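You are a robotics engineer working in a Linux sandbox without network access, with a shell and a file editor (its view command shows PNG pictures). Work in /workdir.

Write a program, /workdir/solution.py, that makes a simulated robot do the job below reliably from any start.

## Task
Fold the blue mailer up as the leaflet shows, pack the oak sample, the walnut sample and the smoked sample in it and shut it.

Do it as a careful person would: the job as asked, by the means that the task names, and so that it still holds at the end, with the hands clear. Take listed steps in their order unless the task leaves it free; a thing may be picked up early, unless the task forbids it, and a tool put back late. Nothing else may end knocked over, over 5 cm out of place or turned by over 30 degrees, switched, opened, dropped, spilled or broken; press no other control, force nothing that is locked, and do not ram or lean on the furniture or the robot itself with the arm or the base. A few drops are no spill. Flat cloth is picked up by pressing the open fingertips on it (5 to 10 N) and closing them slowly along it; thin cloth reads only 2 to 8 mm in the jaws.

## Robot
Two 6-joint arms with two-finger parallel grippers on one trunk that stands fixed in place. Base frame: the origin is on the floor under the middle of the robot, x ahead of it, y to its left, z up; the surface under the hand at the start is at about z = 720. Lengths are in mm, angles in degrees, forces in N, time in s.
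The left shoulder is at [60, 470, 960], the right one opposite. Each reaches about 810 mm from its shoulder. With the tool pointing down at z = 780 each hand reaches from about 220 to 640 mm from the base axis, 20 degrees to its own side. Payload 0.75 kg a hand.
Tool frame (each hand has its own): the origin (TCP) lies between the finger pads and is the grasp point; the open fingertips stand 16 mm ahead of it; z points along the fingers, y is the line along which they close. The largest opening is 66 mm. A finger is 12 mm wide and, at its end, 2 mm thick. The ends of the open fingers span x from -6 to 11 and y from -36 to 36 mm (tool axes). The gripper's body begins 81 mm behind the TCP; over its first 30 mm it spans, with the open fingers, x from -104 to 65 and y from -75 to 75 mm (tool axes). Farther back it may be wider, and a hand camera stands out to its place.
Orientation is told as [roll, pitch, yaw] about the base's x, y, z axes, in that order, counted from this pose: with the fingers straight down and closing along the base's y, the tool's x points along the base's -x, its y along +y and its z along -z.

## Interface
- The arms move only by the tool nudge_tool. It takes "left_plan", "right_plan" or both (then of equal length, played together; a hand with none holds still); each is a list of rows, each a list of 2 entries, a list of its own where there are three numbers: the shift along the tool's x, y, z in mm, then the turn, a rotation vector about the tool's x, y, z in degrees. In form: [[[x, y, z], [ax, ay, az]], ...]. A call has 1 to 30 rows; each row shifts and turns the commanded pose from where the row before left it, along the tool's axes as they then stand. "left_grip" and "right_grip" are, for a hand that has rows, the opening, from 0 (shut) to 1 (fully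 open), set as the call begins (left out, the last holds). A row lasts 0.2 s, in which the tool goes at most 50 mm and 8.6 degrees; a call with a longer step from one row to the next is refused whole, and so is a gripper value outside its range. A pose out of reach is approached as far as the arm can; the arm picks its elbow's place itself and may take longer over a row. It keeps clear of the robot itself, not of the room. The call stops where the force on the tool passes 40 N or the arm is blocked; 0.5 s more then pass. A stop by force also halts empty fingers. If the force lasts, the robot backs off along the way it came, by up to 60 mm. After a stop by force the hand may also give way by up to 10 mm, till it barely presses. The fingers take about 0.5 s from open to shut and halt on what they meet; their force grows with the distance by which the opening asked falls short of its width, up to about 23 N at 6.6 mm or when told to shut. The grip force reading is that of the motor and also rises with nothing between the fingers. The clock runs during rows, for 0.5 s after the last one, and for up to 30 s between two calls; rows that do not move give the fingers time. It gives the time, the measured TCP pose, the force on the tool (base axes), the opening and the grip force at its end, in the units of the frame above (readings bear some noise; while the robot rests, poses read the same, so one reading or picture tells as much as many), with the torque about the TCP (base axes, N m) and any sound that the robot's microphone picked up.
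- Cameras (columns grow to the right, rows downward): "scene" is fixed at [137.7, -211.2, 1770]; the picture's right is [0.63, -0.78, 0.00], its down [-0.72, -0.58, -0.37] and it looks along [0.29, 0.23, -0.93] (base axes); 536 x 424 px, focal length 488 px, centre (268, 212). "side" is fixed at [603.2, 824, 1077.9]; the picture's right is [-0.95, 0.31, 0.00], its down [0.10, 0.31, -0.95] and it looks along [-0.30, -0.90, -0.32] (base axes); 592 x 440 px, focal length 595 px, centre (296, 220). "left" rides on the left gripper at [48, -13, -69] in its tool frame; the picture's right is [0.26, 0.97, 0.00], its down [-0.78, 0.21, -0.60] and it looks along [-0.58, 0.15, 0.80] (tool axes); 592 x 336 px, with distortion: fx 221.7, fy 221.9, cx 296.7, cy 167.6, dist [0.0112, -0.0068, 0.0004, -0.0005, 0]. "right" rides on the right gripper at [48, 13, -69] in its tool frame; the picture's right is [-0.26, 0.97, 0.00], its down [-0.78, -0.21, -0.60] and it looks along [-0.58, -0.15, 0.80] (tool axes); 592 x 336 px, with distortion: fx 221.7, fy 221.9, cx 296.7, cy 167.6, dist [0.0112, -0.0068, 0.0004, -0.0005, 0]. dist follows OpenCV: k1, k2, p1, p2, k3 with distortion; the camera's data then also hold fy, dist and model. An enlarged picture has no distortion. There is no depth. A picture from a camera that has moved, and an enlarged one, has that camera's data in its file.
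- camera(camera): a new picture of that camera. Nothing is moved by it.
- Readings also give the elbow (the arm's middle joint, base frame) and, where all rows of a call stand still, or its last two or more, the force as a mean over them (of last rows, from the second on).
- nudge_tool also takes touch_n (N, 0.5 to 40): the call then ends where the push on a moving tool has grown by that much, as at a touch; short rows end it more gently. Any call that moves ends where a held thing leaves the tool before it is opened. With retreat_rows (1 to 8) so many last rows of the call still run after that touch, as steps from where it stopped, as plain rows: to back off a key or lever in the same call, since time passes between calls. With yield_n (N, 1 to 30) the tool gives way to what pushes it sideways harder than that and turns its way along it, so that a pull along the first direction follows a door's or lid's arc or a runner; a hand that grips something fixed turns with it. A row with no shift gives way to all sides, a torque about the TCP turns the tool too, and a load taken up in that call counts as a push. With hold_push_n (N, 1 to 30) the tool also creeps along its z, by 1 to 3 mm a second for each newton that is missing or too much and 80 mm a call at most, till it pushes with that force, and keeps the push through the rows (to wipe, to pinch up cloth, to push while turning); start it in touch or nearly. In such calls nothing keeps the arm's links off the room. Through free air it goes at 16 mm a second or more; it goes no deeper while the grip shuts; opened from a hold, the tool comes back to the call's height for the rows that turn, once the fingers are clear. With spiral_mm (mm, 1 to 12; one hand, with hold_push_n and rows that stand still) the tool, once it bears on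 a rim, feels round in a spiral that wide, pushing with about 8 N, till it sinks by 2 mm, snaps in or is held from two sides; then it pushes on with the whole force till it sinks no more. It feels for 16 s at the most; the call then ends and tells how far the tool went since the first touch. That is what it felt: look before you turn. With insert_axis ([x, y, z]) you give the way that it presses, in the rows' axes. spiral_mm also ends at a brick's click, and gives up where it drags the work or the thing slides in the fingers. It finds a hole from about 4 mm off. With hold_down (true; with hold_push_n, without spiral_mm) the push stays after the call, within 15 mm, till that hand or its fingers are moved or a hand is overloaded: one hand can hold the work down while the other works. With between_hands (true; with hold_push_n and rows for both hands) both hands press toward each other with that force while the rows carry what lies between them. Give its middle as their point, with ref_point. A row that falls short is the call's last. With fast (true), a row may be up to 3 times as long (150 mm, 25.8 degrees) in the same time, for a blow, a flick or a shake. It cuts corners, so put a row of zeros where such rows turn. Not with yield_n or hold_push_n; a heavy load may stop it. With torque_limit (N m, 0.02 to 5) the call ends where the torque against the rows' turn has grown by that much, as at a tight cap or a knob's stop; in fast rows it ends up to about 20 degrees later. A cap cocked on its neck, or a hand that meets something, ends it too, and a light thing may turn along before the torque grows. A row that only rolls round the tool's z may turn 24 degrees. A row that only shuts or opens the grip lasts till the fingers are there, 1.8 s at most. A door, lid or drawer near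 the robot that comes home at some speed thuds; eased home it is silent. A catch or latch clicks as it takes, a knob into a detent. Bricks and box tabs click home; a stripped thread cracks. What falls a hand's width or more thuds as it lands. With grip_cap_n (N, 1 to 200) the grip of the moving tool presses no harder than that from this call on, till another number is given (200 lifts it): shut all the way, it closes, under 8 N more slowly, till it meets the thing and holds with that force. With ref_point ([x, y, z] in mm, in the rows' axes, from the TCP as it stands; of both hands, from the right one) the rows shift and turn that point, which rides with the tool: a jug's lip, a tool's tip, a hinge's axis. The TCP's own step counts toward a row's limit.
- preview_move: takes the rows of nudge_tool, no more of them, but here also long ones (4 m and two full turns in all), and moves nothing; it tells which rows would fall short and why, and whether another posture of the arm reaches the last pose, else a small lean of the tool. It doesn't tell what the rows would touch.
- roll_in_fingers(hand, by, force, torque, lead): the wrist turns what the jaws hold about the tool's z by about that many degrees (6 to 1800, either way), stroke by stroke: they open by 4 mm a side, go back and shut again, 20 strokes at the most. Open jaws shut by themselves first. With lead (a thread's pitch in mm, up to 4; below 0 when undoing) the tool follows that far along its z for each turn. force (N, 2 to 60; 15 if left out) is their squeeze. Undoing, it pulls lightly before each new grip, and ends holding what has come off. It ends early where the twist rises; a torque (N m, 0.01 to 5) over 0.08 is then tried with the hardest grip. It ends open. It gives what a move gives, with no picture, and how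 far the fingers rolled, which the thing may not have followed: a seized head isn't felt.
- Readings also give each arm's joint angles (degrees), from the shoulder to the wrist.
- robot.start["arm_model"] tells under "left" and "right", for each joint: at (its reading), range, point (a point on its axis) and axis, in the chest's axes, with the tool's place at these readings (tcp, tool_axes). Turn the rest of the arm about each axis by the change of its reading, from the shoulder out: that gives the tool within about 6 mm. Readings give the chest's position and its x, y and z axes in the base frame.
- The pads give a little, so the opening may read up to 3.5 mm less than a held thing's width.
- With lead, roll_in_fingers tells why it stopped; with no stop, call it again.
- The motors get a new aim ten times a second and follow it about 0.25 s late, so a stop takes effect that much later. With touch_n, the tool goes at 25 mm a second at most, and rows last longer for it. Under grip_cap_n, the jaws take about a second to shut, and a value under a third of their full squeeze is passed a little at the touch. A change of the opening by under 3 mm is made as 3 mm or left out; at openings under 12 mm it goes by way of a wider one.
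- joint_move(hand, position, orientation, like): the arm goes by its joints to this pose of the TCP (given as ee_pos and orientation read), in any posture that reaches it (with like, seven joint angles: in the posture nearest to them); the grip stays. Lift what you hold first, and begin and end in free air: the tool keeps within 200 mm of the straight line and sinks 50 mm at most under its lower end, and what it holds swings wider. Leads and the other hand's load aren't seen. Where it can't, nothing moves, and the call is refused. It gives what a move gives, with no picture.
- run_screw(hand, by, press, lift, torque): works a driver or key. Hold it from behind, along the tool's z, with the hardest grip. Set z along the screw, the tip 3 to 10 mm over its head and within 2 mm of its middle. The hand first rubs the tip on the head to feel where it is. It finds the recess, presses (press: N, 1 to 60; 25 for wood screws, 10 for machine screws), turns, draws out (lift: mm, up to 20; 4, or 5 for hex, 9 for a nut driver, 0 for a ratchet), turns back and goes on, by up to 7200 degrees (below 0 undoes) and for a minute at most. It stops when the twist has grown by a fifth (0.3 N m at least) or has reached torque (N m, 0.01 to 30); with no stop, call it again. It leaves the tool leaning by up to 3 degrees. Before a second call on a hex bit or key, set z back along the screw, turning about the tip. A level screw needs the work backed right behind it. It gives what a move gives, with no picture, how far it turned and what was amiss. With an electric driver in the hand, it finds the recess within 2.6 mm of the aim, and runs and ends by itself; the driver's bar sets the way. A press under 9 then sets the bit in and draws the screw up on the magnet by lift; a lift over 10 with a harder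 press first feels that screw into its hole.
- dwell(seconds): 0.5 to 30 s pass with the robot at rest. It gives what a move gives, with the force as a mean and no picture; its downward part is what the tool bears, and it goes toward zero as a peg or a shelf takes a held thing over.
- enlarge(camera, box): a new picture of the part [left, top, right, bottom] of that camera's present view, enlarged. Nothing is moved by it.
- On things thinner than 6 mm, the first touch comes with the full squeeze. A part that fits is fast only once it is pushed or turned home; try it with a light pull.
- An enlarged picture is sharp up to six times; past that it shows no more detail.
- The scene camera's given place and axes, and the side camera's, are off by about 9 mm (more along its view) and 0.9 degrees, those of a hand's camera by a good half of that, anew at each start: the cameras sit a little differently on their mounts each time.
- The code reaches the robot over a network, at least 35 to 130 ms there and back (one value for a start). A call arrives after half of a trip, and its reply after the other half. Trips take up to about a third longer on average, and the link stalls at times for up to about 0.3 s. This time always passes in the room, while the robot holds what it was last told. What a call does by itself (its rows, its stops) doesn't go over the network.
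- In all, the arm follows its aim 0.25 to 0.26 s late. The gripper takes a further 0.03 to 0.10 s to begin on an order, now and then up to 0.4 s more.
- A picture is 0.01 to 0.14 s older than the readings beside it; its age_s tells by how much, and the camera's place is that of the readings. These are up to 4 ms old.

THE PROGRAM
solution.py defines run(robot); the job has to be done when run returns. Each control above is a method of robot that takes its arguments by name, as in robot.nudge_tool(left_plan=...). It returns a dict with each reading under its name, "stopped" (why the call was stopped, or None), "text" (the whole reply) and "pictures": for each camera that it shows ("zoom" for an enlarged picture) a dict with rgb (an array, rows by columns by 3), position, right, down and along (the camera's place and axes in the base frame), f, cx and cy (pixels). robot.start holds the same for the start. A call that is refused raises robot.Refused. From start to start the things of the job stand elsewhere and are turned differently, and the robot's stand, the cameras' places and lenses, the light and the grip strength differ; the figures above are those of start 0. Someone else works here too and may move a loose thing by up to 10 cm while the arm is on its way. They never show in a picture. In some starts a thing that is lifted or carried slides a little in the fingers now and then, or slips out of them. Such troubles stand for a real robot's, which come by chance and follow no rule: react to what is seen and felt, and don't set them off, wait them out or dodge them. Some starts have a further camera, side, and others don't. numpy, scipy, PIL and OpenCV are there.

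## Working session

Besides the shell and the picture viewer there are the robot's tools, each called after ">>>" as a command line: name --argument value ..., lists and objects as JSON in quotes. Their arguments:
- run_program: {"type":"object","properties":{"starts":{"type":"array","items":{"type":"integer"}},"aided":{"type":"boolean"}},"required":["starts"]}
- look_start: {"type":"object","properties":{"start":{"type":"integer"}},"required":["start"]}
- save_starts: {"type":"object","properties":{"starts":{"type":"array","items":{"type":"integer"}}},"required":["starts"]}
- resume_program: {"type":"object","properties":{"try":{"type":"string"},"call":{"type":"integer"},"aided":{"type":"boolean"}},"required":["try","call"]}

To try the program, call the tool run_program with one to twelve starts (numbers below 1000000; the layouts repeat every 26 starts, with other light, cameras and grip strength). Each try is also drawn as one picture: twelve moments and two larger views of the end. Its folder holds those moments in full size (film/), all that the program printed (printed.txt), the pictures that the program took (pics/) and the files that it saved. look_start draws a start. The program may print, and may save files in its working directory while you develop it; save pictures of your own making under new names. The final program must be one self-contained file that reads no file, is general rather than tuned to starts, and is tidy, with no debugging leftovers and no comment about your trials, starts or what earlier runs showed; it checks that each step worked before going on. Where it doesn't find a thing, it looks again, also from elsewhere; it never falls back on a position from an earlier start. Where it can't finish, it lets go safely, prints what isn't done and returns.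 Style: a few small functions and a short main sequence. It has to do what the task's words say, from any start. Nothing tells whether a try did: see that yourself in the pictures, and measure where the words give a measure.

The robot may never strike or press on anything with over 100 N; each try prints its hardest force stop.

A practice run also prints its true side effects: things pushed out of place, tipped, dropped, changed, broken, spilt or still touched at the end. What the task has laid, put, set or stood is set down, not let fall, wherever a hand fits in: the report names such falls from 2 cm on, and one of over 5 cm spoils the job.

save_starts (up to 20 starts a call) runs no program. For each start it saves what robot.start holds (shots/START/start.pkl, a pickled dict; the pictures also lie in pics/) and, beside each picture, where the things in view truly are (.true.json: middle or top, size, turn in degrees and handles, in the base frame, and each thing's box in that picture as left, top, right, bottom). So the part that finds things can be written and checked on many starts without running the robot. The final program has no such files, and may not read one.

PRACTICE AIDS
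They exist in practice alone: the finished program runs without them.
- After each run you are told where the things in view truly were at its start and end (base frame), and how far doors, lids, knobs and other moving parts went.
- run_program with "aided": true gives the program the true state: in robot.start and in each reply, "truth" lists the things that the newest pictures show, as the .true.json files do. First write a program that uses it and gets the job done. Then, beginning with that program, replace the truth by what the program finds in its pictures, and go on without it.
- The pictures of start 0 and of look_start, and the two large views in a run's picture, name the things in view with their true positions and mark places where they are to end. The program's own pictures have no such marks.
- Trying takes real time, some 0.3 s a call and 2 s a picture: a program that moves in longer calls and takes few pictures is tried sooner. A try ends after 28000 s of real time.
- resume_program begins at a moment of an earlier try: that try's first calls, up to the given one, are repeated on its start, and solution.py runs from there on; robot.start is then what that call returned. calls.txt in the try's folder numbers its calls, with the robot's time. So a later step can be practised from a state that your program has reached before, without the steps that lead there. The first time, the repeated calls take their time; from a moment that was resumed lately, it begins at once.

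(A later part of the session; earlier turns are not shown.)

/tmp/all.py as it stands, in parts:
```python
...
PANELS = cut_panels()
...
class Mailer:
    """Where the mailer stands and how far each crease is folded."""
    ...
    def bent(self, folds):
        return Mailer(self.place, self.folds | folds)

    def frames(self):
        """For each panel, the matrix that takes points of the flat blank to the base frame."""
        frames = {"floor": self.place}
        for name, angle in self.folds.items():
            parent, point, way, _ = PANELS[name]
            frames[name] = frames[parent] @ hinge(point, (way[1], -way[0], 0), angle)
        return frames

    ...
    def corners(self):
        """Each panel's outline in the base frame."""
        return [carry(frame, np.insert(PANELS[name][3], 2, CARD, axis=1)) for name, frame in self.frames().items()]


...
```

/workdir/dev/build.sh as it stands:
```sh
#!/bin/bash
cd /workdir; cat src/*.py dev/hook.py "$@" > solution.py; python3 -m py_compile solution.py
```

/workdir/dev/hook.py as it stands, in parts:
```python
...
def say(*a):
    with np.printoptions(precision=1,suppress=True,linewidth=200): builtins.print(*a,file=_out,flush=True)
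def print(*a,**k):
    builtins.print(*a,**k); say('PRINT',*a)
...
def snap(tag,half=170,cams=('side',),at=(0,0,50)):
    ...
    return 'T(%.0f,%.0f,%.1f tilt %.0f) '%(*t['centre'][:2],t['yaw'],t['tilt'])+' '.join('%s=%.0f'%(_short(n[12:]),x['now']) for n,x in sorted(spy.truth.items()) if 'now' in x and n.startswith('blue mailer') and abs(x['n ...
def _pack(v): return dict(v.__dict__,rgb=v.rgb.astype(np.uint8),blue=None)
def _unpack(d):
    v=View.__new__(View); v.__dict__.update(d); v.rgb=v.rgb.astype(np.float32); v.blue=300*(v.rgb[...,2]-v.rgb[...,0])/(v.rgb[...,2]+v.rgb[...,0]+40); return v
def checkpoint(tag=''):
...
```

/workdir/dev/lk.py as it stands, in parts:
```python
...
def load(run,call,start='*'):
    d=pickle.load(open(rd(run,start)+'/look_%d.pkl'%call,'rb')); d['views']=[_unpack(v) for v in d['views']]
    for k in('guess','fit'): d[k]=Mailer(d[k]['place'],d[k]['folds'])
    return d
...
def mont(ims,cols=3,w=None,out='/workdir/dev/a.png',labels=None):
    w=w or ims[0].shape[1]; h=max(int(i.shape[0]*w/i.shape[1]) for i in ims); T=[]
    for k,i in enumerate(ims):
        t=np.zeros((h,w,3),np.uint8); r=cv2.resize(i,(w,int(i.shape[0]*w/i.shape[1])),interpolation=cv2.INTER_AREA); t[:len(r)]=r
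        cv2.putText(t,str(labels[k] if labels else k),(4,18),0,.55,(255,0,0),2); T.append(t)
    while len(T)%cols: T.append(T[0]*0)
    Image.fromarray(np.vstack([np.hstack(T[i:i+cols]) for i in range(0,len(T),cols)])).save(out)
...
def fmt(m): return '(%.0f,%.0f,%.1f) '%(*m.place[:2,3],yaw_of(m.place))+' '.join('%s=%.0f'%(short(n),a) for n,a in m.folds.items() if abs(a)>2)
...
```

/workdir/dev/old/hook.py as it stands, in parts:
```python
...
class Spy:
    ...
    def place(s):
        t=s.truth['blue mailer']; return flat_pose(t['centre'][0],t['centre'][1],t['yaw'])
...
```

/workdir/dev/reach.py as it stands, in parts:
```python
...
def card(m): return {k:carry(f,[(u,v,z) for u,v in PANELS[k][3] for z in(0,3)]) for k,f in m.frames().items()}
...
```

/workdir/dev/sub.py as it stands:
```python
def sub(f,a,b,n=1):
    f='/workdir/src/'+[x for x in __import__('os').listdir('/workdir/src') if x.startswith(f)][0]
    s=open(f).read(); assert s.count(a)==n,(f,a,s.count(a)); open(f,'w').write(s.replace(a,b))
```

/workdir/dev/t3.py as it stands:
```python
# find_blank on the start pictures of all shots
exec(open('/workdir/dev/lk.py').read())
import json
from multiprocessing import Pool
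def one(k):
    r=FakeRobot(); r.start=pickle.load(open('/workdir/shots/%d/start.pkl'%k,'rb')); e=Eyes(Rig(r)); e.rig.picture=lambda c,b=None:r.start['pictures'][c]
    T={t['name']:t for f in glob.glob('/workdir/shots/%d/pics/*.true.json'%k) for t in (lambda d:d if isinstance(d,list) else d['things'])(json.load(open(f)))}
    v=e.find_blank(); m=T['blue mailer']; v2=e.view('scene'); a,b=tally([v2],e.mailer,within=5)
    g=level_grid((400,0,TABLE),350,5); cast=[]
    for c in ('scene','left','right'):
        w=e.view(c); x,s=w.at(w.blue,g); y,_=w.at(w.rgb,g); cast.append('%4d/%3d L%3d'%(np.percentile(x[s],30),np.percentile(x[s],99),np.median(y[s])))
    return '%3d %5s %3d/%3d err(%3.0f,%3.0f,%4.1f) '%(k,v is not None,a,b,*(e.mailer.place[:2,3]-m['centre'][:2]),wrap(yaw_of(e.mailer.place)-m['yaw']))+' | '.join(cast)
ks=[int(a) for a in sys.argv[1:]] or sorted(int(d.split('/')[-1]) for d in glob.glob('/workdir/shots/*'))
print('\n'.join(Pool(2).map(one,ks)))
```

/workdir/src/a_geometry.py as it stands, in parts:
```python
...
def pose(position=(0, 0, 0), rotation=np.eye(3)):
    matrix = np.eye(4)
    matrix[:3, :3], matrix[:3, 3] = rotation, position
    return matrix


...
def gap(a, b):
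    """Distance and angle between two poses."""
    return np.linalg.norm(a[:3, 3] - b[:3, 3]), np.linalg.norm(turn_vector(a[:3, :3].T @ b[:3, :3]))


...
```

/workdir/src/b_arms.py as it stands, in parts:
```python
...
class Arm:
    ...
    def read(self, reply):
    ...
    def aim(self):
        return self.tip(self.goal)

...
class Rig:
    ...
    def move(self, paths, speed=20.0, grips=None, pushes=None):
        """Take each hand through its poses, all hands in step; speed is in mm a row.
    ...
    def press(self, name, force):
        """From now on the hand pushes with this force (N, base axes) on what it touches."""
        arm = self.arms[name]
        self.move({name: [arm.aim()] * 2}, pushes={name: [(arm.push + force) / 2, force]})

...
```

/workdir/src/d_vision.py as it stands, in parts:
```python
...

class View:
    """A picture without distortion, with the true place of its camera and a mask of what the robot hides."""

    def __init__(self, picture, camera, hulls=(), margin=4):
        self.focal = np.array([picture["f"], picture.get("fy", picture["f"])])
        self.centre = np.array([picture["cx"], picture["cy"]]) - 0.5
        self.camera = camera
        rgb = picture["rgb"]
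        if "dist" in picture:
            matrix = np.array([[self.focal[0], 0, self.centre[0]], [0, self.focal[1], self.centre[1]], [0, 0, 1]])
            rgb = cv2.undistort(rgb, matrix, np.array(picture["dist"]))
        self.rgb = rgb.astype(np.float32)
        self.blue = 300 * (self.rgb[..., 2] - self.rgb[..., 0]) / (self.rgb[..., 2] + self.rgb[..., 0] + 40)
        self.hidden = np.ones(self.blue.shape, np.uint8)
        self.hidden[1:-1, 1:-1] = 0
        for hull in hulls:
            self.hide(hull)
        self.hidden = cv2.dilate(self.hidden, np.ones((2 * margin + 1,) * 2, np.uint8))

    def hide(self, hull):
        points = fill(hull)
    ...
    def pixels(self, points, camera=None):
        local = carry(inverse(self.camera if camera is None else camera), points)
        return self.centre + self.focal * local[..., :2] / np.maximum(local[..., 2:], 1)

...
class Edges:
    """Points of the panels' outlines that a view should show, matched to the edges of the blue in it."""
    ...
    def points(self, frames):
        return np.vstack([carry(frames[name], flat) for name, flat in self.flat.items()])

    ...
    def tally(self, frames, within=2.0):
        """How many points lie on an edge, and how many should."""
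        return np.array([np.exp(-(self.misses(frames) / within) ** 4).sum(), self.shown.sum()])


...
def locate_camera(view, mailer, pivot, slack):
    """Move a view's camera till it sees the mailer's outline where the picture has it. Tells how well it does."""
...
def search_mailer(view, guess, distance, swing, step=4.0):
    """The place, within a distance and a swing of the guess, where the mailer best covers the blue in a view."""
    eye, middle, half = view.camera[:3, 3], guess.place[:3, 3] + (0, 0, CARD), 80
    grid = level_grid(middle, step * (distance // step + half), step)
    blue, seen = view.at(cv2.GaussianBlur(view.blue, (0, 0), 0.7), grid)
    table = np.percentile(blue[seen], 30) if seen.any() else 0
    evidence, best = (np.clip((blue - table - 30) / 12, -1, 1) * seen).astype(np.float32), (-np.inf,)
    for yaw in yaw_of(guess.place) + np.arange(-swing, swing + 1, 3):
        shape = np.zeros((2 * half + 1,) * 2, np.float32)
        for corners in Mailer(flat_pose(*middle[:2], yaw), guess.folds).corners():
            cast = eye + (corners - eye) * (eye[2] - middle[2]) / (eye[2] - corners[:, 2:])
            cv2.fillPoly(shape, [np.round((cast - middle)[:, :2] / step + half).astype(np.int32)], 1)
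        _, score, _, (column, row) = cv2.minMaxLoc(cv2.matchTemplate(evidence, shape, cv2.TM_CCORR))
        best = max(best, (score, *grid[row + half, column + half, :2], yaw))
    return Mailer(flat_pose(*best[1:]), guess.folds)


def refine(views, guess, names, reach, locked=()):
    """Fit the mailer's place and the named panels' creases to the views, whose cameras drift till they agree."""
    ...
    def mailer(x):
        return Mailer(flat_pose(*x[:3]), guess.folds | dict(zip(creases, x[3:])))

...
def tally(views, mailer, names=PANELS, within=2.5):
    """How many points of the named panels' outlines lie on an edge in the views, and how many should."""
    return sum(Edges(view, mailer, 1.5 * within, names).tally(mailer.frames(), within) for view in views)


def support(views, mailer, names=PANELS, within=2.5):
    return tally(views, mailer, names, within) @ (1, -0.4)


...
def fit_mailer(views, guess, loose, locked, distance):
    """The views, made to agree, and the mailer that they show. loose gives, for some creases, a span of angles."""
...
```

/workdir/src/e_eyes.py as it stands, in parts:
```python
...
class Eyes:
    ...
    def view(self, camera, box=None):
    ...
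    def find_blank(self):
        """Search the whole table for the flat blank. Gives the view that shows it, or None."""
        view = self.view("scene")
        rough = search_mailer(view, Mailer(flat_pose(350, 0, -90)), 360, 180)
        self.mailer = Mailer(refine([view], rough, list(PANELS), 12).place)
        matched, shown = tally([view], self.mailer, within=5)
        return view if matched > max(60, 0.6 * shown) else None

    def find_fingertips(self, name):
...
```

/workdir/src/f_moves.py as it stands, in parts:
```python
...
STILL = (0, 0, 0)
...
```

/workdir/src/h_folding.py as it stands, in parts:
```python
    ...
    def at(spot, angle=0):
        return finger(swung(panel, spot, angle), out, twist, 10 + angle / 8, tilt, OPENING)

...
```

View /workdir/dev/a.png

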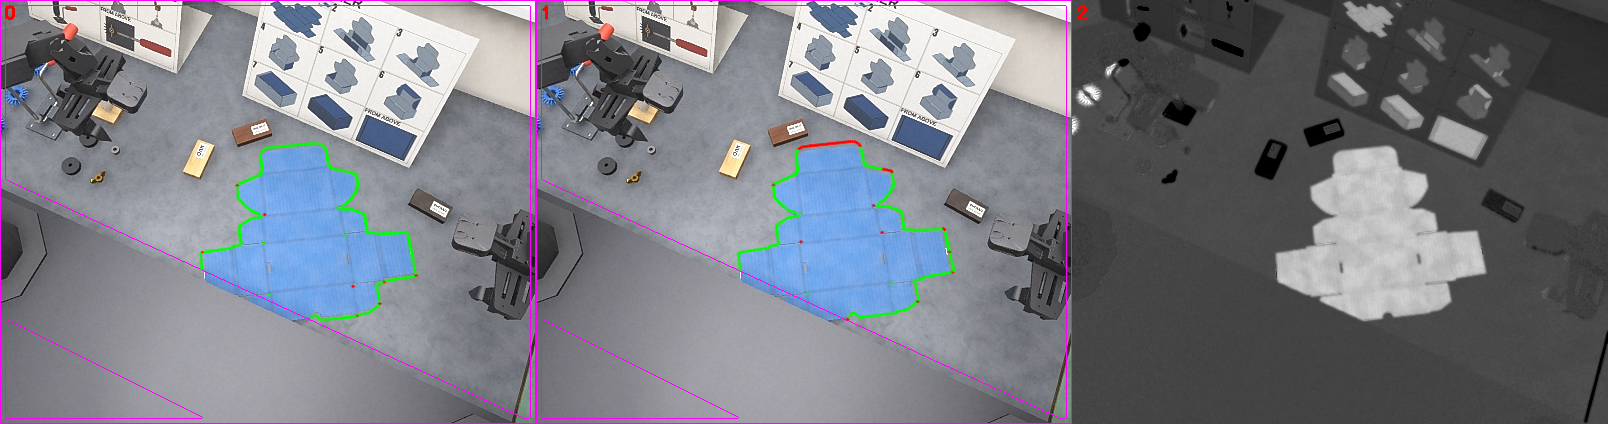

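```bash
cd /workdir && for s in 39 41 44 51 37 45 47 48 49 50; do echo "== $s: $(grep -A1 'look ok' runs/057_start$s/log.txt | tail -5 | head -2 | cut -c1-45 | tr '\n' ' ')"; grep -E "shut_lid:1788|back_off:98|home:989" runs/057_start$s/all.txt | tail -5 | cut -d'|' -f1,2 | cut -c1-110; done; grep -n "" runs/057_start39/calls.txt | sed -n '756,760p' | cut -c1-400
```

```text
== 39: #755 t1601 look ok E(382,-0,-88.1) front=90 b            T(385,-7,-89.0 tilt 0) bw=91 fw=89 
#713 t1519 shut_lid:1788 | L* at[-86,-11,63] err[0.3,0.7,-0.2] push[0,0,-18] F[0,1,20] w0.0 
#756 t1604 back_off:984 | L* at[-82,-12,64] err[0.4,1.4,0.3] push[0,0,0] F[-5,-4,4] w0.0 
#757 t1605 back_off:986 | L* at[-120,-15,110] err[1.1,-1.5,-0.1] push[0,0,0] F[7,7,-6] w0.0 
#758 t1612 home:989 | L* at[-186,-29,143] err[69.6,-10.7,-17.4] push[0,0,0] F[6,5,-4] w65.9 
#759 t1616 home:989 | L* at[-254,-22,160] err[1.9,-3.1,0.3] push[0,0,0] F[5,5,-3] w65.9 
== 41: #742 t1568 look ok E(384,1,-86.2) front=90 ba            T(382,1,-86.0 tilt 0) bw=91 fw=89  
#700 t1485 shut_lid:1788 | L* at[-85,-10,65] err[0.5,2.1,1.0] push[0,0,-18] F[-2,-1,26] w0.0 
#743 t1571 back_off:984 | L* at[-82,-10,64] err[-1.7,1.4,0.4] push[0,0,0] F[-2,-3,6] w0.0 
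#744 t1573 back_off:986 | L* at[-120,-10,108] err[-2.0,-0.6,-2.2] push[0,0,0] F[4,4,-6] w0.0 
#745 t1580 home:989 | L* at[-190,-23,141] err[65.0,-11.0,-19.5] push[0,0,0] F[3,5,-3] w66.0 
#746 t1584 home:989 | L* at[-257,-12,159] err[-1.6,-0.1,-1.3] push[0,0,0] F[5,5,-3] w66.0 
== 44: #767 t1627 look ok E(374,-5,-90.4) front=90 b            T(369,-1,-90.0 tilt 0) bw=91 fw=89 
#726 t1546 shut_lid:1788 | L* at[-85,-12,65] err[0.7,0.4,1.7] push[0,0,-18] F[2,1,24] w0.0 
#768 t1628 back_off:984 | L* at[-82,-10,65] err[0.9,0.3,1.2] push[0,0,0] F[-3,-6,4] w0.0 
#769 t1630 back_off:986 | L* at[-121,-14,111] err[1.2,-2.8,0.8] push[0,0,0] F[4,3,-7] w0.0 
#770 t1637 home:989 | L* at[-191,-30,144] err[69.4,-8.5,-16.1] push[0,0,0] F[4,6,-3] w66.0 
#771 t1642 home:989 | L* at[-259,-24,163] err[0.8,-3.4,2.5] push[0,0,0] F[5,6,-2] w66.0 
== 51: #712 t1495 look ok E(381,1,-89.5) front=90 ba            T(375,-3,-90.0 tilt 0) bw=91 fw=89 
#670 t1415 shut_lid:1788 | L* at[-85,-9,65] err[0.9,2.9,1.1] push[0,0,-18] F[2,2,22] w0.0 
#713 t1497 back_off:984 | L* at[-81,-8,65] err[1.6,2.9,1.4] push[0,0,0] F[-4,-5,1] w0.0 
#714 t1498 back_off:986 | L* at[-118,-11,112] err[2.4,0.1,1.9] push[0,0,0] F[4,4,-8] w0.0 
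#715 t1505 home:989 | L* at[-185,-30,144] err[69.6,-6.2,-15.7] push[0,0,0] F[6,6,-2] w66.0 
#716 t1510 home:989 | L* at[-252,-25,163] err[2.3,-1.7,2.7] push[0,0,0] F[5,6,-2] w66.0 
== 37: -- #762 t1602 look ok E(384,0,-88.9) front=90 ba 
#720 t1520 shut_lid:1788 | L* at[-87,-11,64] err[-0.6,1.4,0.8] push[0,0,-18] F[-2,-1,27] w0.0 
#763 t1604 back_off:984 | L* at[-84,-12,65] err[0.7,1.6,1.4] push[0,0,0] F[-3,-3,4] w0.0 
#764 t1606 back_off:986 | L* at[-124,-17,110] err[-1.1,-3.5,0.3] push[0,0,0] F[4,5,-5] w0.0 
#765 t1613 home:989 | L* at[-190,-35,142] err[64.7,-11.2,-17.9] push[0,0,0] F[4,6,-2] w65.9 
#766 t1618 home:989 | L* at[-257,-28,161] err[-2.0,-4.0,1.4] push[0,0,0] F[6,7,-1] w65.9 
== 45: -- #715 t1535 look ok E(385,6,-84.6) front=90 ba 
#670 t1437 shut_lid:1788 | L* at[-84,-10,64] err[1.7,2.0,0.4] push[0,0,-18] F[-2,-4,24] w0.0 
#716 t1538 back_off:984 | L* at[-81,-9,66] err[-3.3,0.7,2.2] push[0,0,0] F[-2,-2,0] w0.0 
#717 t1540 back_off:986 | L* at[-115,-7,110] err[1.2,-0.4,0.1] push[0,0,0] F[4,5,-6] w0.0 
#718 t1547 home:989 | L* at[-185,-20,143] err[65.8,-13.4,-16.7] push[0,0,0] F[6,5,-3] w66.0 
#719 t1552 home:989 | L* at[-250,-8,162] err[0.8,-2.0,2.2] push[0,0,0] F[5,6,-3] w66.0 
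== 47: -- #833 t1686 look ok E(374,-5,-89.3) front=90 b 
#736 t1508 shut_lid:1788 | L* at[-87,-12,64] err[-0.8,0.3,0.6] push[0,0,-18] F[2,5,26] w0.0 
#834 t1689 back_off:984 | L* at[-87,-11,63] err[2.0,3.5,-0.3] push[0,0,0] F[-3,-2,4] w0.0 
#835 t1691 back_off:986 | L* at[-128,-15,111] err[-0.1,-0.2,1.1] push[0,0,0] F[5,6,-4] w0.0 
#836 t1698 home:989 | L* at[-195,-29,141] err[64.9,-12.7,-18.8] push[0,0,0] F[5,4,-4] w66.0 
#837 t1702 home:989 | L* at[-259,-18,161] err[0.7,-2.3,0.6] push[0,0,0] F[4,6,-1] w66.0 
== 48: -- #720 t1519 look ok E(387,-0,-87.6) front=90 b 
#678 t1437 shut_lid:1788 | L* at[-85,-12,64] err[1.0,0.2,0.8] push[0,0,-18] F[-2,-1,27] w0.0 
#721 t1522 back_off:984 | L* at[-83,-13,65] err[0.1,0.4,1.3] push[0,0,0] F[-4,-5,6] w0.0 
#722 t1524 back_off:986 | L* at[-120,-13,111] err[1.8,-0.4,1.2] push[0,0,0] F[6,6,-5] w0.0 
#723 t1530 home:989 | L* at[-187,-31,144] err[69.4,-9.8,-16.2] push[0,0,0] F[7,6,-3] w65.9 
#724 t1535 home:989 | L* at[-255,-23,162] err[1.8,-2.2,2.5] push[0,0,0] F[5,7,-2] w65.9 
== 49: -- #775 t1578 look ok E(376,4,-90.3) front=90 ba 
#734 t1499 shut_lid:1788 | L* at[-85,-9,65] err[0.5,2.5,1.3] push[0,0,-18] F[1,0,23] w0.0 
#776 t1580 back_off:984 | L* at[-81,-9,65] err[1.3,2.0,1.8] push[0,0,0] F[-3,-4,4] w0.0 
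#777 t1582 back_off:986 | L* at[-121,-14,115] err[0.0,-2.0,5.1] push[0,0,0] F[6,5,-5] w0.0 
#778 t1589 home:989 | L* at[-189,-31,146] err[61.9,-8.7,-13.7] push[0,0,0] F[4,5,-3] w66.0 
#779 t1593 home:989 | L* at[-254,-25,163] err[-2.5,-2.9,3.2] push[0,0,0] F[5,6,-3] w66.0 
== 50: -- #780 t1635 look ok E(387,-1,-90.8) front=90 b 
#738 t1553 shut_lid:1788 | L* at[-85,-9,64] err[1.2,3.3,0.5] push[0,0,-18] F[0,-2,22] w0.0 
#781 t1637 back_off:984 | L* at[-80,-10,65] err[2.7,3.2,1.9] push[0,0,0] F[-2,-4,4] w0.0 
#782 t1639 back_off:986 | L* at[-120,-14,109] err[1.1,0.0,-0.9] push[0,0,0] F[5,7,-6] w0.0 
#783 t1646 home:989 | L* at[-187,-37,142] err[68.6,-1.5,-18.4] push[0,0,0] F[4,7,-3] w65.8 
#784 t1650 home:989 | L* at[-253,-37,159] err[3.0,-1.5,-0.5] push[0,0,0] F[4,5,-3] w65.8 
756:756 1603.5 s nudge_tool
757:757 1605.3 s nudge_tool
758:758 1611.9 s nudge_tool
759:759 1616.5 s nudge_tool
760:760 1616.6 s enlarge
```

```bash
cd /workdir && for s in 41 43; do echo "=== $s"; sed -n '/step 1 /,/step 2 /p' runs/057_start$s/log.txt | cut -c1-200; done; for s in 37 39 41 43 44 45 47 48 49 50 51; do echo "$s: $(grep -E '^#[0-9]+ t[0-9]+ (left|right) ' runs/057_start$s/log.txt | awk '$5>0 && $5+0==$5{printf "%s:%s ",$4,$5}') | $(grep -c FAIL runs/057_start$s/log.txt) fails | close_side $(grep -c close_side runs/057_start$s/log.txt) stow $(grep -c ' stow' runs/057_start$s/log.txt) aside $(grep -c ' set_aside' runs/057_start$s/log.txt) rb $(grep -c right_back runs/057_start$s/log.txt)"; done
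```

```text
=== 41
== #55 t150 real 76 step 1 making room
#58 t153 look ok E(345,-66,-109.3) tuck=-2 lw=-2 | 621/645 0.6s
           T(344,-68,-109.0 tilt 0) 
#63 samples 1.2s smoked(408,-322,-105) walnut(505,272,15) oak(360,198,172) T oak(360,198,173) walnut(504,271,17) smoked(407,-321,-108)
#65 t172 left set_aside
#68 measure None guess [360.  197.5 736.   -7.5]
PRINT set aside: the sample is no longer where it was
#76 t190 look ok E(345,-66,-109.3) lw=-3 | 624/646 0.6s
           T(344,-68,-109.0 tilt 0) 
#81 samples 1.1s oak(400,285,180) smoked(408,-322,-105) walnut(505,272,15) T oak(399,284,178) walnut(504,271,17) smoked(407,-321,-108)
== #83 t209 real 105 step 2 raising the back wall
=== 43
== #60 t152 real 71 step 1 making room
#63 t155 look ok E(374,-7,-119.4)  | 646/668 0.6s
           T(378,-5,-119.0 tilt 0) 
#68 samples 1.1s walnut(570,182,-173) smoked(505,-265,180) oak(348,252,45) T oak(351,258,43) walnut(572,186,-174) smoked(508,-259,180)
#70 t173 left set_aside
#74 measure [ 570.   181.5  736.  -174. ] guess [570.  182.5 736.    7.5] T[572.0, 186.0, 728.0, -174.0]
#96 t216 look ok E(375,-7,-119.4) lbe=3 rw=-2 | 653/674 0.6s
           T(378,-5,-119.0 tilt 0) 
#101 samples 1.2s walnut(545,265,180) smoked(505,-265,180) oak(348,252,45) T oak(351,258,43) walnut(548,268,-179) smoked(508,-259,180)
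#103 t234 right set_aside
#106 measure [ 504. -261.  736.  180.] guess [ 505. -265.  736.   -0.] T[508.0, -259.0, 728.0, 180.0]
PRINT set aside: the sample is not in the fingers
#122 t263 look ok E(375,-7,-119.4) lbe=3 rw=-2 | 644/664 0.6s
           T(378,-5,-119.0 tilt 0) 
#127 samples 1.1s walnut(545,265,180) smoked(478,-355,172) oak(348,252,45) T oak(351,258,43) walnut(548,268,-179) smoked(482,-350,175)
#129 t281 left set_aside
#132 measure [349.  255.  736.   43.5] guess [347.5 252.5 736.   45. ] T[351.0, 258.0, 728.0, 43.0]
#155 t320 look ok E(375,-7,-119.4) lbe=4 rw=-2 | 645/669 0.6s
           T(378,-5,-119.0 tilt 0) 
#160 samples 1.1s oak(442,322,0) walnut(545,265,180) smoked(478,-355,172) T oak(446,326,1) walnut(548,268,-179) smoked(482,-350,175)
== #162 t339 real 176 step 2 raising the back wall
37: hold_down:60 hold_down:60 lift_back:1 hold_down:36 hold_down:60 hold_down:60  | 0 fails | close_side 2 stow 3 aside 1 rb 1
39: hold_down:60 hold_down:60 lift_back:1 hold_down:36 hold_down:60 hold_down:60  | 1 fails | close_side 2 stow 3 aside 1 rb 1
41: hold_down:60 hold_down:36 hold_down:36 lift_front:1 hold_down:60 hold_down:60  | 1 fails | close_side 2 stow 3 aside 1 rb 1
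43: hold_down:60 hold_down:36 hold_down:60 hold_down:60 swing_wing:1 swing_wing:2 swing_wing:3  | 1 fails | close_side 2 stow 3 aside 3 rb 1
44: hold_down:60 hold_down:36 hold_down:36 lift_front:1 hold_down:60 hold_down:60  | 1 fails | close_side 2 stow 3 aside 2 rb 1
45: hold_down:60 hold_down:36 hold_down:60 hold_down:60  | 2 fails | close_side 2 stow 3 aside 1 rb 1
47: hold_down:60 hold_down:36 hold_down:36 lift_front:1 hold_down:60 hold_down:60 tuck_in:1 tuck_in:2  | 0 fails | close_side 2 stow 3 aside 2 rb 1
48: hold_down:60 hold_down:60 lift_back:1 hold_down:36 hold_down:60 hold_down:60  | 0 fails | close_side 2 stow 3 aside 0 rb 1
49: hold_down:60 hold_down:36 hold_down:60 hold_down:60  | 0 fails | close_side 2 stow 3 aside 3 rb 1
50: hold_down:60 hold_down:60 lift_back:1 hold_down:36 hold_down:60 hold_down:60 swing_wing:1  | 0 fails | close_side 2 stow 3 aside 1 rb 1
51: hold_down:60 hold_down:36 hold_down:60 hold_down:60  | 1 fails | close_side 2 stow 3 aside 1 rb 1
```

```bash
cd /workdir && sed -n '/^#104 /,/^#120 /p' runs/057_start43/all.txt | cut -d'|' -f1,3 | cut -c1-150; cat runs/057_start43/printed.txt; sed -n '/step 3 /,/step 4 /p' runs/057_start47/log.txt | cut -c1-200;  sed -n '/step 11 /,$p' runs/057_start47/log.txt | cut -c1-220
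```

```text
#104 t241 pick:1172 | R* at[163,238,103] err[1.1,-0.5,-2.0] push[0,0,0] F[8,-5,1] w65.9
#105 t242 pick:1173 | R* at[162,237,64] err[0.3,-1.9,-0.6] push[0,0,0] F[-1,1,3] w65.9
#107 t243 pick:1178 | R* at[159,233,26] err[0.4,-2.3,-0.2] push[0,0,0] F[8,-3,2] w65.9
#108 t244 pick:1179 | R* at[158,234,25] err[-1.0,-1.8,-1.5] push[0,0,0] F[-2,1,2] w65.9
#109 t245 pick:1179 | R* at[161,235,26] err[2.1,-0.4,-0.4] push[0,0,0] F[2,0,-6] w65.9
#110 t246 pick:1179 | R* at[157,236,28] err[-1.5,0.4,1.4] push[0,0,0] F[-2,1,-5] w65.9
#111 t246 pick:1179 | R* at[159,235,27] err[0.5,-0.3,0.6] push[0,0,0] F[7,-4,2] w65.9
#112 t248 pick:1180 | R* at[157,234,3] err[-1.2,-2.1,-1.1] push[0,0,0] F[6,-3,4] w65.9
#113 t250 pick:1181 | R* at[157,234,3] err[-1.6,-2.1,-1.5] push[0,0,0] F[5,-3,4] w0.0
#114 t251 attempt:1024 | R  at[157,234,3] err[-1.8,-1.9,-1.5] push[0,0,0] F[6,-3,4] w0.0
#115 t252 withdraw:994 | R* at[157,234,3] err[-1.9,-1.9,-1.5] push[0,0,0] F[5,-2,4] w0.0
#116 t254 withdraw:995 | R* at[157,234,3] err[-2.1,-1.8,-1.2] push[0,0,0] F[-1,1,0] w11.9
#117 t255 back_off:984 | R* at[157,234,3] err[-2.1,-1.8,-1.2] push[0,0,0] F[0,0,0] w11.9
#118 t257 back_off:986 | R* at[170,214,88] err[0.2,-2.6,-2.2] push[0,0,0] F[1,-1,-6] w11.9
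#119 t258 withdraw:999 | R* at[200,214,88] err[0.0,-0.4,-0.3] push[0,0,0] F[-8,3,-4] w11.9
#120 t263 home:989 | R* at[236,109,161] err[1.8,-0.3,1.1] push[0,0,0] F[-8,4,-1] w65.9
set aside: the sample is not in the fingers
The mailer is folded, packed and shut.
== #176 t385 real 225 step 3 raising the front wall
#178 t385 look ok E(310,-10,-90.5) front=-2 back=43 tuck=-6 lfe=3 rfe=3 rw=7 | 607/670 0.6s
           T(312,-8,-90.0 tilt 0) rlw=5
#188 t406 look ok E(391,-7,-90.2) back=40 tuck=3 lfe=2 rw=5 | 649/685 0.6s
           T(394,-4,-90.0 tilt 0) rlw=5
#188 t406 left hold_down 36
#201 t423 look ok E(392,-8,-90.2) back=39 tuck=4 lfe=2 lbe=2 rfe=2 rbe=2 rw=6 | 487/511 0.6s
           T(395,-4,-90.0 tilt 0) bw=38 rlw=5
#201 t423 right lift_front 0
   #211 stopped in row 7 (left hand): the force on the tool passed its limit at 40 N (the readings are from after the stop); the commanded pose is now the measured one
PRINT lift front: stopped in row 7 (left hand): the force on the tool passed its limit at 40 N (the readings are from after the stop); the commanded pose is now the measured one
#225 t464 look ok E(389,-6,-89.6) back=39 tuck=4 lfe=2 rbe=2 rw=6 | 647/687 0.8s front 172/176
           T(393,-2,-89.0 tilt 0) rlw=5
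#227 t464 look ok E(389,-6,-89.6) back=39 tuck=4 rw=6 | 644/686 0.6s
           T(393,-2,-89.0 tilt 0) rlw=5
#227 t464 left hold_down 36
#237 t479 look ok E(390,-7,-89.7) back=39 tuck=3 lfe=2 lbe=3 rbe=3 rw=7 | 480/516 0.6s
           T(393,-3,-89.0 tilt 0) bw=39
#237 t479 right lift_front 1
      hold err [-3.   0.2  1.6] F [-6.7 -1.8  3.6]
#254 snap hold T(393,-3,-89.0 tilt 0) bw=39 fw=104
#264 t533 look ok E(390,-7,-89.4) front=59 back=39 tuck=5 rw=7 | 638/671 0.7s front 166/170
           T(393,-4,-89.0 tilt 0) rlw=5
== #264 t533 real 320 step 4 creasing them
== #728 t1491 real 968 step 11 shutting the lid
#739 t1509 look ok E(372,-1,-89.6) front=90 back=89 tuck=64 lfe=90 lbe=90 lw=88 lo=90 lt=88 li=92 rfe=90 rbe=90 rw=84 ro=90 rt=88 ri=92 | 360/442 0.7s
           T(374,1,-89.0 tilt 0) bw=89 fw=90 lbe=90 lfe=90 liw=97 llw=89 low=90 lwt=82 rwt=81 tf=66
#739 t1509 right crease_lid 0
      hold err [ 3.6  2.9 -7.6] F [ 1.9 -0.2  4.4]
#744 snap hold T(372,0,-89.0 tilt 0) fw=90 lbe=90 lfe=90 liw=97 llw=89 low=90 lwt=82 lid=77 rlw=89 rwt=81 tf=66
#749 t1538 look ok E(369,-2,-89.9) front=90 back=91 lid=49 tuck=67 lfe=90 lbe=90 lw=88 lo=90 lt=88 li=92 rfe=90 rbe=90 rw=84 ro=90 rt=88 ri=92 | 305/401 1.5s lid 93/107 tuck 75/96
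           T(372,0,-89.0 tilt 0) bw=91 fw=90 lbe=90 lfe=90 liw=97 llw=89 low=90 lwt=82 lid=46 rlw=88 tf=66
#749 t1538 right tuck_in 0
   #764 stopped in row 3 (right hand): the held thing left the tool; the commanded pose is now the measured one
      hold err [ 1.9 -0.8 -3. ] F [-2.1 -2.7 12.4]
#773 snap hold T(376,-1,-88.0 tilt 0) fw=89 lbe=90 lfe=90 liw=97 llw=89 low=90 lwt=82 lid=92 rfe=89 rwt=81 tf=88
#779 t1588 look ok E(373,-3,-88.8) front=90 back=91 lid=29 tuck=95 lfe=90 lbe=90 lw=88 lo=90 lt=88 li=92 rfe=90 rbe=90 rw=85 ro=90 rt=88 ri=92 | 311/422 1.2s lid 103/158 tuck 38/69
           T(376,-1,-88.0 tilt 0) bw=91 fw=89 lbe=90 lfe=90 liw=97 llw=89 low=90 lwt=82 lid=91 rlw=89 tf=88
#779 t1588 right tuck_in 1
      hold err [ 2.8 -1.2 -3. ] F [-3.4 -4.1 13.5]
#802 snap hold T(377,-2,-88.0 tilt 0) fw=89 lbe=90 lfe=90 liw=97 llw=89 low=90 lwt=82 lid=92 rfe=89 rwt=81 tf=88
#808 t1638 look ok E(374,-4,-89.0) front=90 back=92 lid=27 tuck=94 lfe=90 lbe=90 lw=88 lo=90 lt=88 li=92 rfe=90 rbe=90 rw=85 ro=90 rt=88 ri=92 | 312/398 1.4s lid 74/100 tuck 36/67
           T(377,-2,-88.0 tilt 0) bw=91 fw=89 lbe=90 lfe=90 liw=97 llw=89 low=90 lwt=82 lid=91 rlw=89 tf=88
#808 t1638 right tuck_in 2
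      hold err [ 2.1 -0.8 -1.6] F [-2.  -1.4 15.8]
#827 snap hold T(377,-2,-88.0 tilt 0) fw=89 lbe=90 lfe=90 liw=97 llw=89 low=90 lwt=82 lid=92 rfe=89 rwt=81 tf=88
#833 t1686 look ok E(374,-5,-89.3) front=90 back=91 lid=88 tuck=86 lfe=90 lbe=90 lw=88 lo=90 lt=88 li=92 rfe=90 rbe=90 rw=85 ro=90 rt=88 ri=92 | 408/477 1.3s lid 147/165 tuck 40/41
           T(377,-3,-88.0 tilt 0) bw=91 fw=89 lbe=90 lfe=90 liw=97 llw=89 low=90 lwt=82 lid=91 rlw=89 tf=88
#839 t1702 look ok E(374,-5,-89.2) front=90 back=90 lid=87 tuck=88 lfe=90 lbe=90 lw=88 lo=90 lt=88 li=92 rfe=90 rbe=90 rw=85 ro=90 rt=88 ri=92 | 460/607 0.9s lid 186/250
           T(378,-4,-88.0 tilt 0) lfe=89 liw=97 llw=89 low=90 lwt=82 rbe=90 rfe=89 riw=98 rlw=89 row=90 rwt=81
PRINT The mailer is folded, packed and shut.
== end #839 t1702 real 1129
```

```bash
cd /workdir && cat > dev/s2.py <<'EOF'
exec(open('/workdir/dev/lk.py').read())
d=load(57,719,43); vs,m=fit_mailer(d['views'],d['guess'],d['loose'],d['locked'],d['distance']); print(fmt(m),d['loose'])
def crop(v,m,f=4):
    im=v.rgb.astype(np.uint8); P=v.pixels(np.vstack(m.corners())); x0,y0=np.maximum(P.min(0)-10,0).astype(int); x1,y1=(P.max(0)+10).astype(int)
    im=cv2.resize(im[y0:y1,x0:x1],None,fx=f,fy=f,interpolation=cv2.INTER_CUBIC); e=Edges(v,m,4); Q=v.pixels(e.points(m.frames()))
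    for p,sh,fo in zip(Q,e.shown,e.found):
        if sh: cv2.circle(im,tuple(int(x) for x in (p-(x0,y0)+.5)*f),2,(0,255,0) if fo else (255,0,0),-1)
    return im
for a in (75,80,85,90,97,103): print(a,[tally([v],m.bent({'right wing':a}),['right wing']) for v in vs])
mont([crop(vs[1],m),crop(vs[1],m.bent({'right wing':97})),crop(vs[0],m,2)],3,500)
EOF
python3 dev/s2.py
```

```text
(375,-3,-89.9) front=90 back=89 tuck=65 lfe=90 lbe=90 lw=2 lo=90 lt=88 li=92 rfe=90 rbe=90 rw=84 ro=90 rt=88 ri=92 {'right wing': (np.float64(62.9424026627661), 110), 'lid': (-20, np.float64(21.03982180593835))}
75 [array([ 2.3, 15. ]), array([24.9, 41. ])]
80 [array([ 6.3, 13. ]), array([27.1, 36. ])]
85 [array([ 6.9, 13. ]), array([32.6, 37. ])]
90 [array([ 1., 13.]), array([24.7, 27. ])]
97 [array([0.2, 7. ]), array([25.5, 28. ])]
103 [array([3.3, 5. ]), array([22.8, 28. ])]
```

View /workdir/dev/a.png

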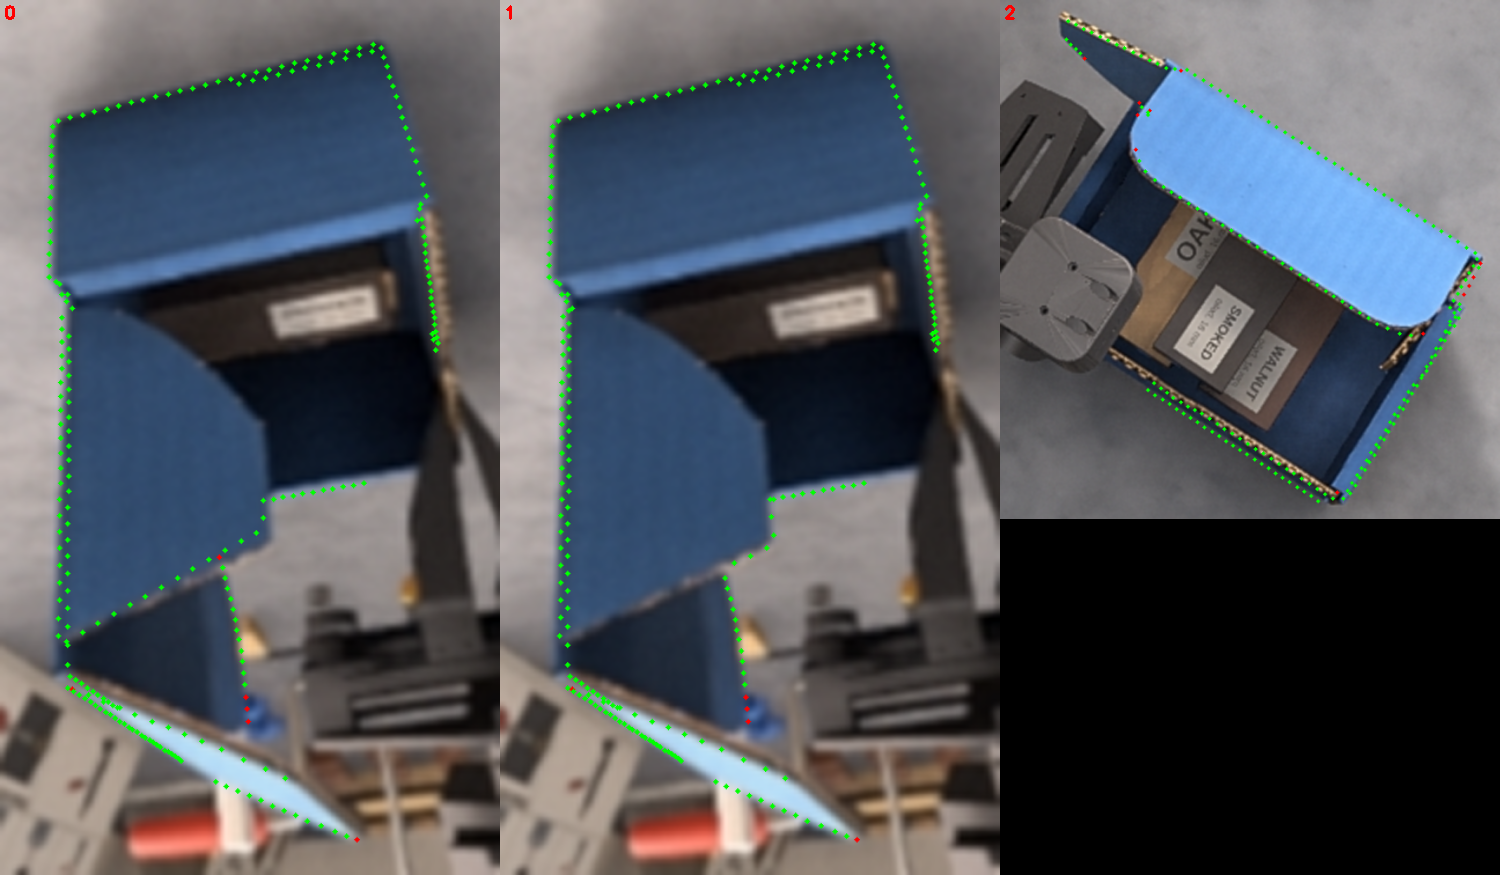

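```bash
cd /workdir && cat dev/t2.py; cat > dev/s1.py <<'EOF'
exec(open('/workdir/dev/sub.py').read())
sub('d','''class View:
''','''def blue_evidence(blue, seen):
    """1 where it is much bluer than the table, -1 where it is not, and 0 where nothing is seen."""
    table = np.percentile(blue[seen], 30) if seen.any() else 0
    return (np.clip((blue - table - 30) / 12, -1, 1) * seen).astype(np.float32)


class View:
''')
sub('d','''        self.hidden = cv2.dilate(self.hidden, np.ones((2 * margin + 1,) * 2, np.uint8))
''','''        self.hidden = cv2.dilate(self.hidden, np.ones((2 * margin + 1,) * 2, np.uint8))
        self.card = blue_evidence(self.blue, self.hidden == 0)
''')
sub('d','''    blue, seen = view.at(cv2.GaussianBlur(view.blue, (0, 0), 0.7), grid)
    table = np.percentile(blue[seen], 30) if seen.any() else 0
    evidence, best = (np.clip((blue - table - 30) / 12, -1, 1) * seen).astype(np.float32), (-np.inf,)
''','''    evidence, best = blue_evidence(*view.at(cv2.GaussianBlur(view.blue, (0, 0), 0.7), grid)), (-np.inf,)
''')
sub('d','''def support(views, mailer, names=PANELS, within=2.5):
    return tally(views, mailer, names, within) @ (1, -0.4)
''','''def overlap(view, mailer):
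    """How much blue the mailer covers in a view, less what it covers that is not blue, in square mm."""
    shape = np.zeros(view.card.shape, np.uint8)
    for corners in mailer.corners():
        cv2.fillPoly(shape, [view.pixels(corners).round().astype(np.int32)], 1)
    return view.card[shape > 0].sum() * (gap(view.camera, mailer.place)[0] / view.focal[0]) ** 2


def support(views, mailer, names=PANELS, within=2.5):
    return tally(views, mailer, names, within) @ (1, -0.4) + sum(overlap(view, mailer) for view in views) / 100
''')
sub('e','''        self.mailer = Mailer(refine([view], rough, list(PANELS), 12).place)
        matched, shown = tally([view], self.mailer, within=5)
        return view if matched > max(60, 0.6 * shown) else None
''','''        self.mailer = refine([view], rough, list(PANELS), 12, locked=PANELS)
        return view if locate_camera(copy(view), self.mailer, self.mailer.place[:3, 3], (6, 1.2)) > 0.6 else None
''')
for f in ('/workdir/dev/lk.py','/workdir/dev/hook.py'):
    s=open(f).read(); s=s.replace("(v.rgb[...,2]+v.rgb[...,0]+40); return v","(v.rgb[...,2]+v.rgb[...,0]+40); v.card=blue_evidence(v.blue,v.hidden==0); return v").replace("blue=None)","blue=None,card=None)"); open(f,'w').write(s)
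EOF
python3 dev/s1.py; python3 dev/t3.py | cut -c1-45 | paste - - -
```

```text
# refit all look dumps of a run with the current src; compare with truth
exec(open('/workdir/dev/lk.py').read())
from multiprocessing import Pool
TN={'front':'front wall','back':'back wall','lid':'lid','tuck':'tuck flap'}
for h in HANDS: TN|={h+' front ear':h+' front ear',h+' back ear':h+' back ear',h+' wing':h+' lid wing',h+' outer':h+' outer wall'}
def one(f):
    run,start=f.split('/')[-2].split('_start'); call=int(f.split('_')[-1][:-4]); d=load(int(run),call,start); g=d['guess']
    locked=d.get('locked') or {k for h in HANDS if g.folds[h+' top']==88 for k in (h+' outer',h+' top',h+' inner','front',h+' front ear',h+' back ear')}
    vs,m=fit_mailer(d['views'],g,d['loose'],locked,d['distance']); a,b=tally(vs,m); a0,b0=tally(d['views'],d['fit'])
    err={k:(m.folds[k]-d['truth']['blue mailer '+TN[k]]['now'],d['fit'].folds[k]-d['truth']['blue mailer '+TN[k]]['now']) for k in d['loose'] if k in TN and 'blue mailer '+TN[k] in d['truth']}
    drift=max(gap(v.camera,w.camera)[0] for v,w in zip(vs,d['views']))
    return start,call,a/b,a0/b0,err,gap(m.place,d['fit'].place),drift,[tuple(tally(vs,m,hanging_on(n,d['loose']))) for n in d['loose']][:1]
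fs=sorted(glob.glob('/workdir/runs/%s_start*/look_*.pkl'%sys.argv[1]))
R=Pool(os.cpu_count()).map(one,fs); pickle.dump(R,open('/workdir/dev/R.pkl','wb'))
print(len(R),'ratio new',np.percentile([r[2] for r in R],[0,2,10,50])*100,'old',np.percentile([r[3] for r in R],[0,2,10,50])*100,'drift',np.percentile([r[6] for r in R],[50,90,100]),'moved',np.percentile([r[5][0] for r in R],[50,90,100]))
for r in sorted(R,key=lambda r:r[2])[:6]: print(r[:2],'%.2f %.2f'%r[2:4],r[7])
for k in TN:
    e=np.array([r[4][k] for r in R if k in r[4]])
    if len(e): print(k,len(e),'new',np.percentile(e[:,0],[0,10,50,90,100]),'old',np.percentile(e[:,1],[0,10,50,90,100]))
  0  True 214/220 err(-22, -3, 0.8)    0/ 91 	  1  True 220/247 err( -5,-25, 0.3)   -6/ 86 	  2  True 236/240 err(-10, -2, 0.9)    7/ 96 
  3  True 230/238 err(-22, 21,-0.3)    7/ 97 	  4  True 247/256 err(  5, 11, 0.1)   -8/ 80 	  5  True 253/340 err( -3, 24, 0.6)   -5/ 86 
  6  True 196/234 err(  7,  4,-0.1)   -2/ 87 	  7  True 215/219 err(  9, -4, 0.1)   14/103 	  8  True 223/248 err(  6,-12,-0.5)   -8/ 87 
  9  True 271/278 err( -3,  5,-0.1)   -4/ 82 	 10  True 243/247 err(-20, -2,-0.5)    2/ 91 	 11  True 274/276 err(  9, -2, 0.6)    1/ 92 
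 12  True 234/300 err(  2, -9, 0.7)   -1/ 90 	 13  True 243/258 err( -5,  1, 0.9)    9/ 97 	 14  True 210/262 err(  9,  1, 0.2)  -11/ 80 
 15  True 226/228 err( -0, -2,-0.2)   -9/ 76 	 16  True 300/308 err(-15, 13, 0.3)   18/107 	 17  True 238/262 err(  9, -4,-0.4)    2/ 94 
 18  True 119/122 err(  8,-18, 0.1)  -12/ 62 	 19  True 238/246 err( -4,-16,-1.3)    3/101 	 20  True 259/324 err( -9, -5, 0.2)   16/106 
 21  True 214/218 err(  9,-12, 0.6)   -1/ 82 	 22  True 259/276 err(  2, 14, 0.1)    3/ 94 	 23  True 249/268 err(-13,-23,-0.4)    0/ 92 
 24  True 289/294 err(  3,  4,-0.6)  -10/ 82 	 25  True 123/126 err( -8,  6,-1.0)   -2/ 87 	 34  True 185/192 err(  3, 12, 0.1)  -82/  9 
100  True 217/225 err(  4,  9,-0.4)   17/ 99 	101  True 188/202 err(-14,-33, 0.1)   13/ 91 	102  True 198/234 err(-17,  5, 0.4)   12/100 
103  True 260/269 err(  0, -9, 0.8)   13/102 	104  True 104/118 err(  9,-24,-1.0)    1/ 91 	105  True 124/132 err( 11,  6, 0.2)    6/ 95 
106  True 248/279 err(  5,-11, 0.3)    0/ 92 	107  True 273/298 err(  3,-11, 0.5)   12/102 	108  True 256/302 err( 15,-14,-0.3)    0/ 88 
109  True 276/287 err( -3, -7, 0.0)    2/ 94 	110  True 226/240 err(  2, -3,-0.2)    0/ 87 	111  True 248/250 err( 12, -1, 0.2)    9/102 
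112  True 171/198 err(  8,-16, 0.0)    1/ 92 	113  True 248/252 err( 13,  2,-0.9)  -11/ 84 	114  True 165/189 err(-20, -5, 0.2)   19/108 
115  True 156/180 err(  6, -5,-0.5)   -6/ 85 	116  True 266/292 err(  9, -5,-0.6)   -6/ 93 	117  True 241/267 err( -4, -6, 0.8)    1/ 95 
118  True 162/210 err(  8,  3, 0.4)   -5/ 86 		
```

```bash
cd /workdir && cat > dev/x.py <<'EOF'
SNAP=True; RESUME=(57,755,39); UPTO=0
def FIRST(l,r):
    def s(t):
        snap(t,50,('side',),(-85,-12,63)); snap(t,60,('scene',),(-85,-12,63)); say(l.at()[:3,3], l.arm.force)
    s('a'); l.press(STILL); s('b')
    for k in range(3):
        l.rig.move({'left':l.arm.aim()@pose((0,0,-15))},12); s('c%d'%k)
EOF
dev/build.sh dev/x.py; (python3 dev/t2.py 057 > dev/t2.out 2>&1 &)
```

```text
(no output)
```

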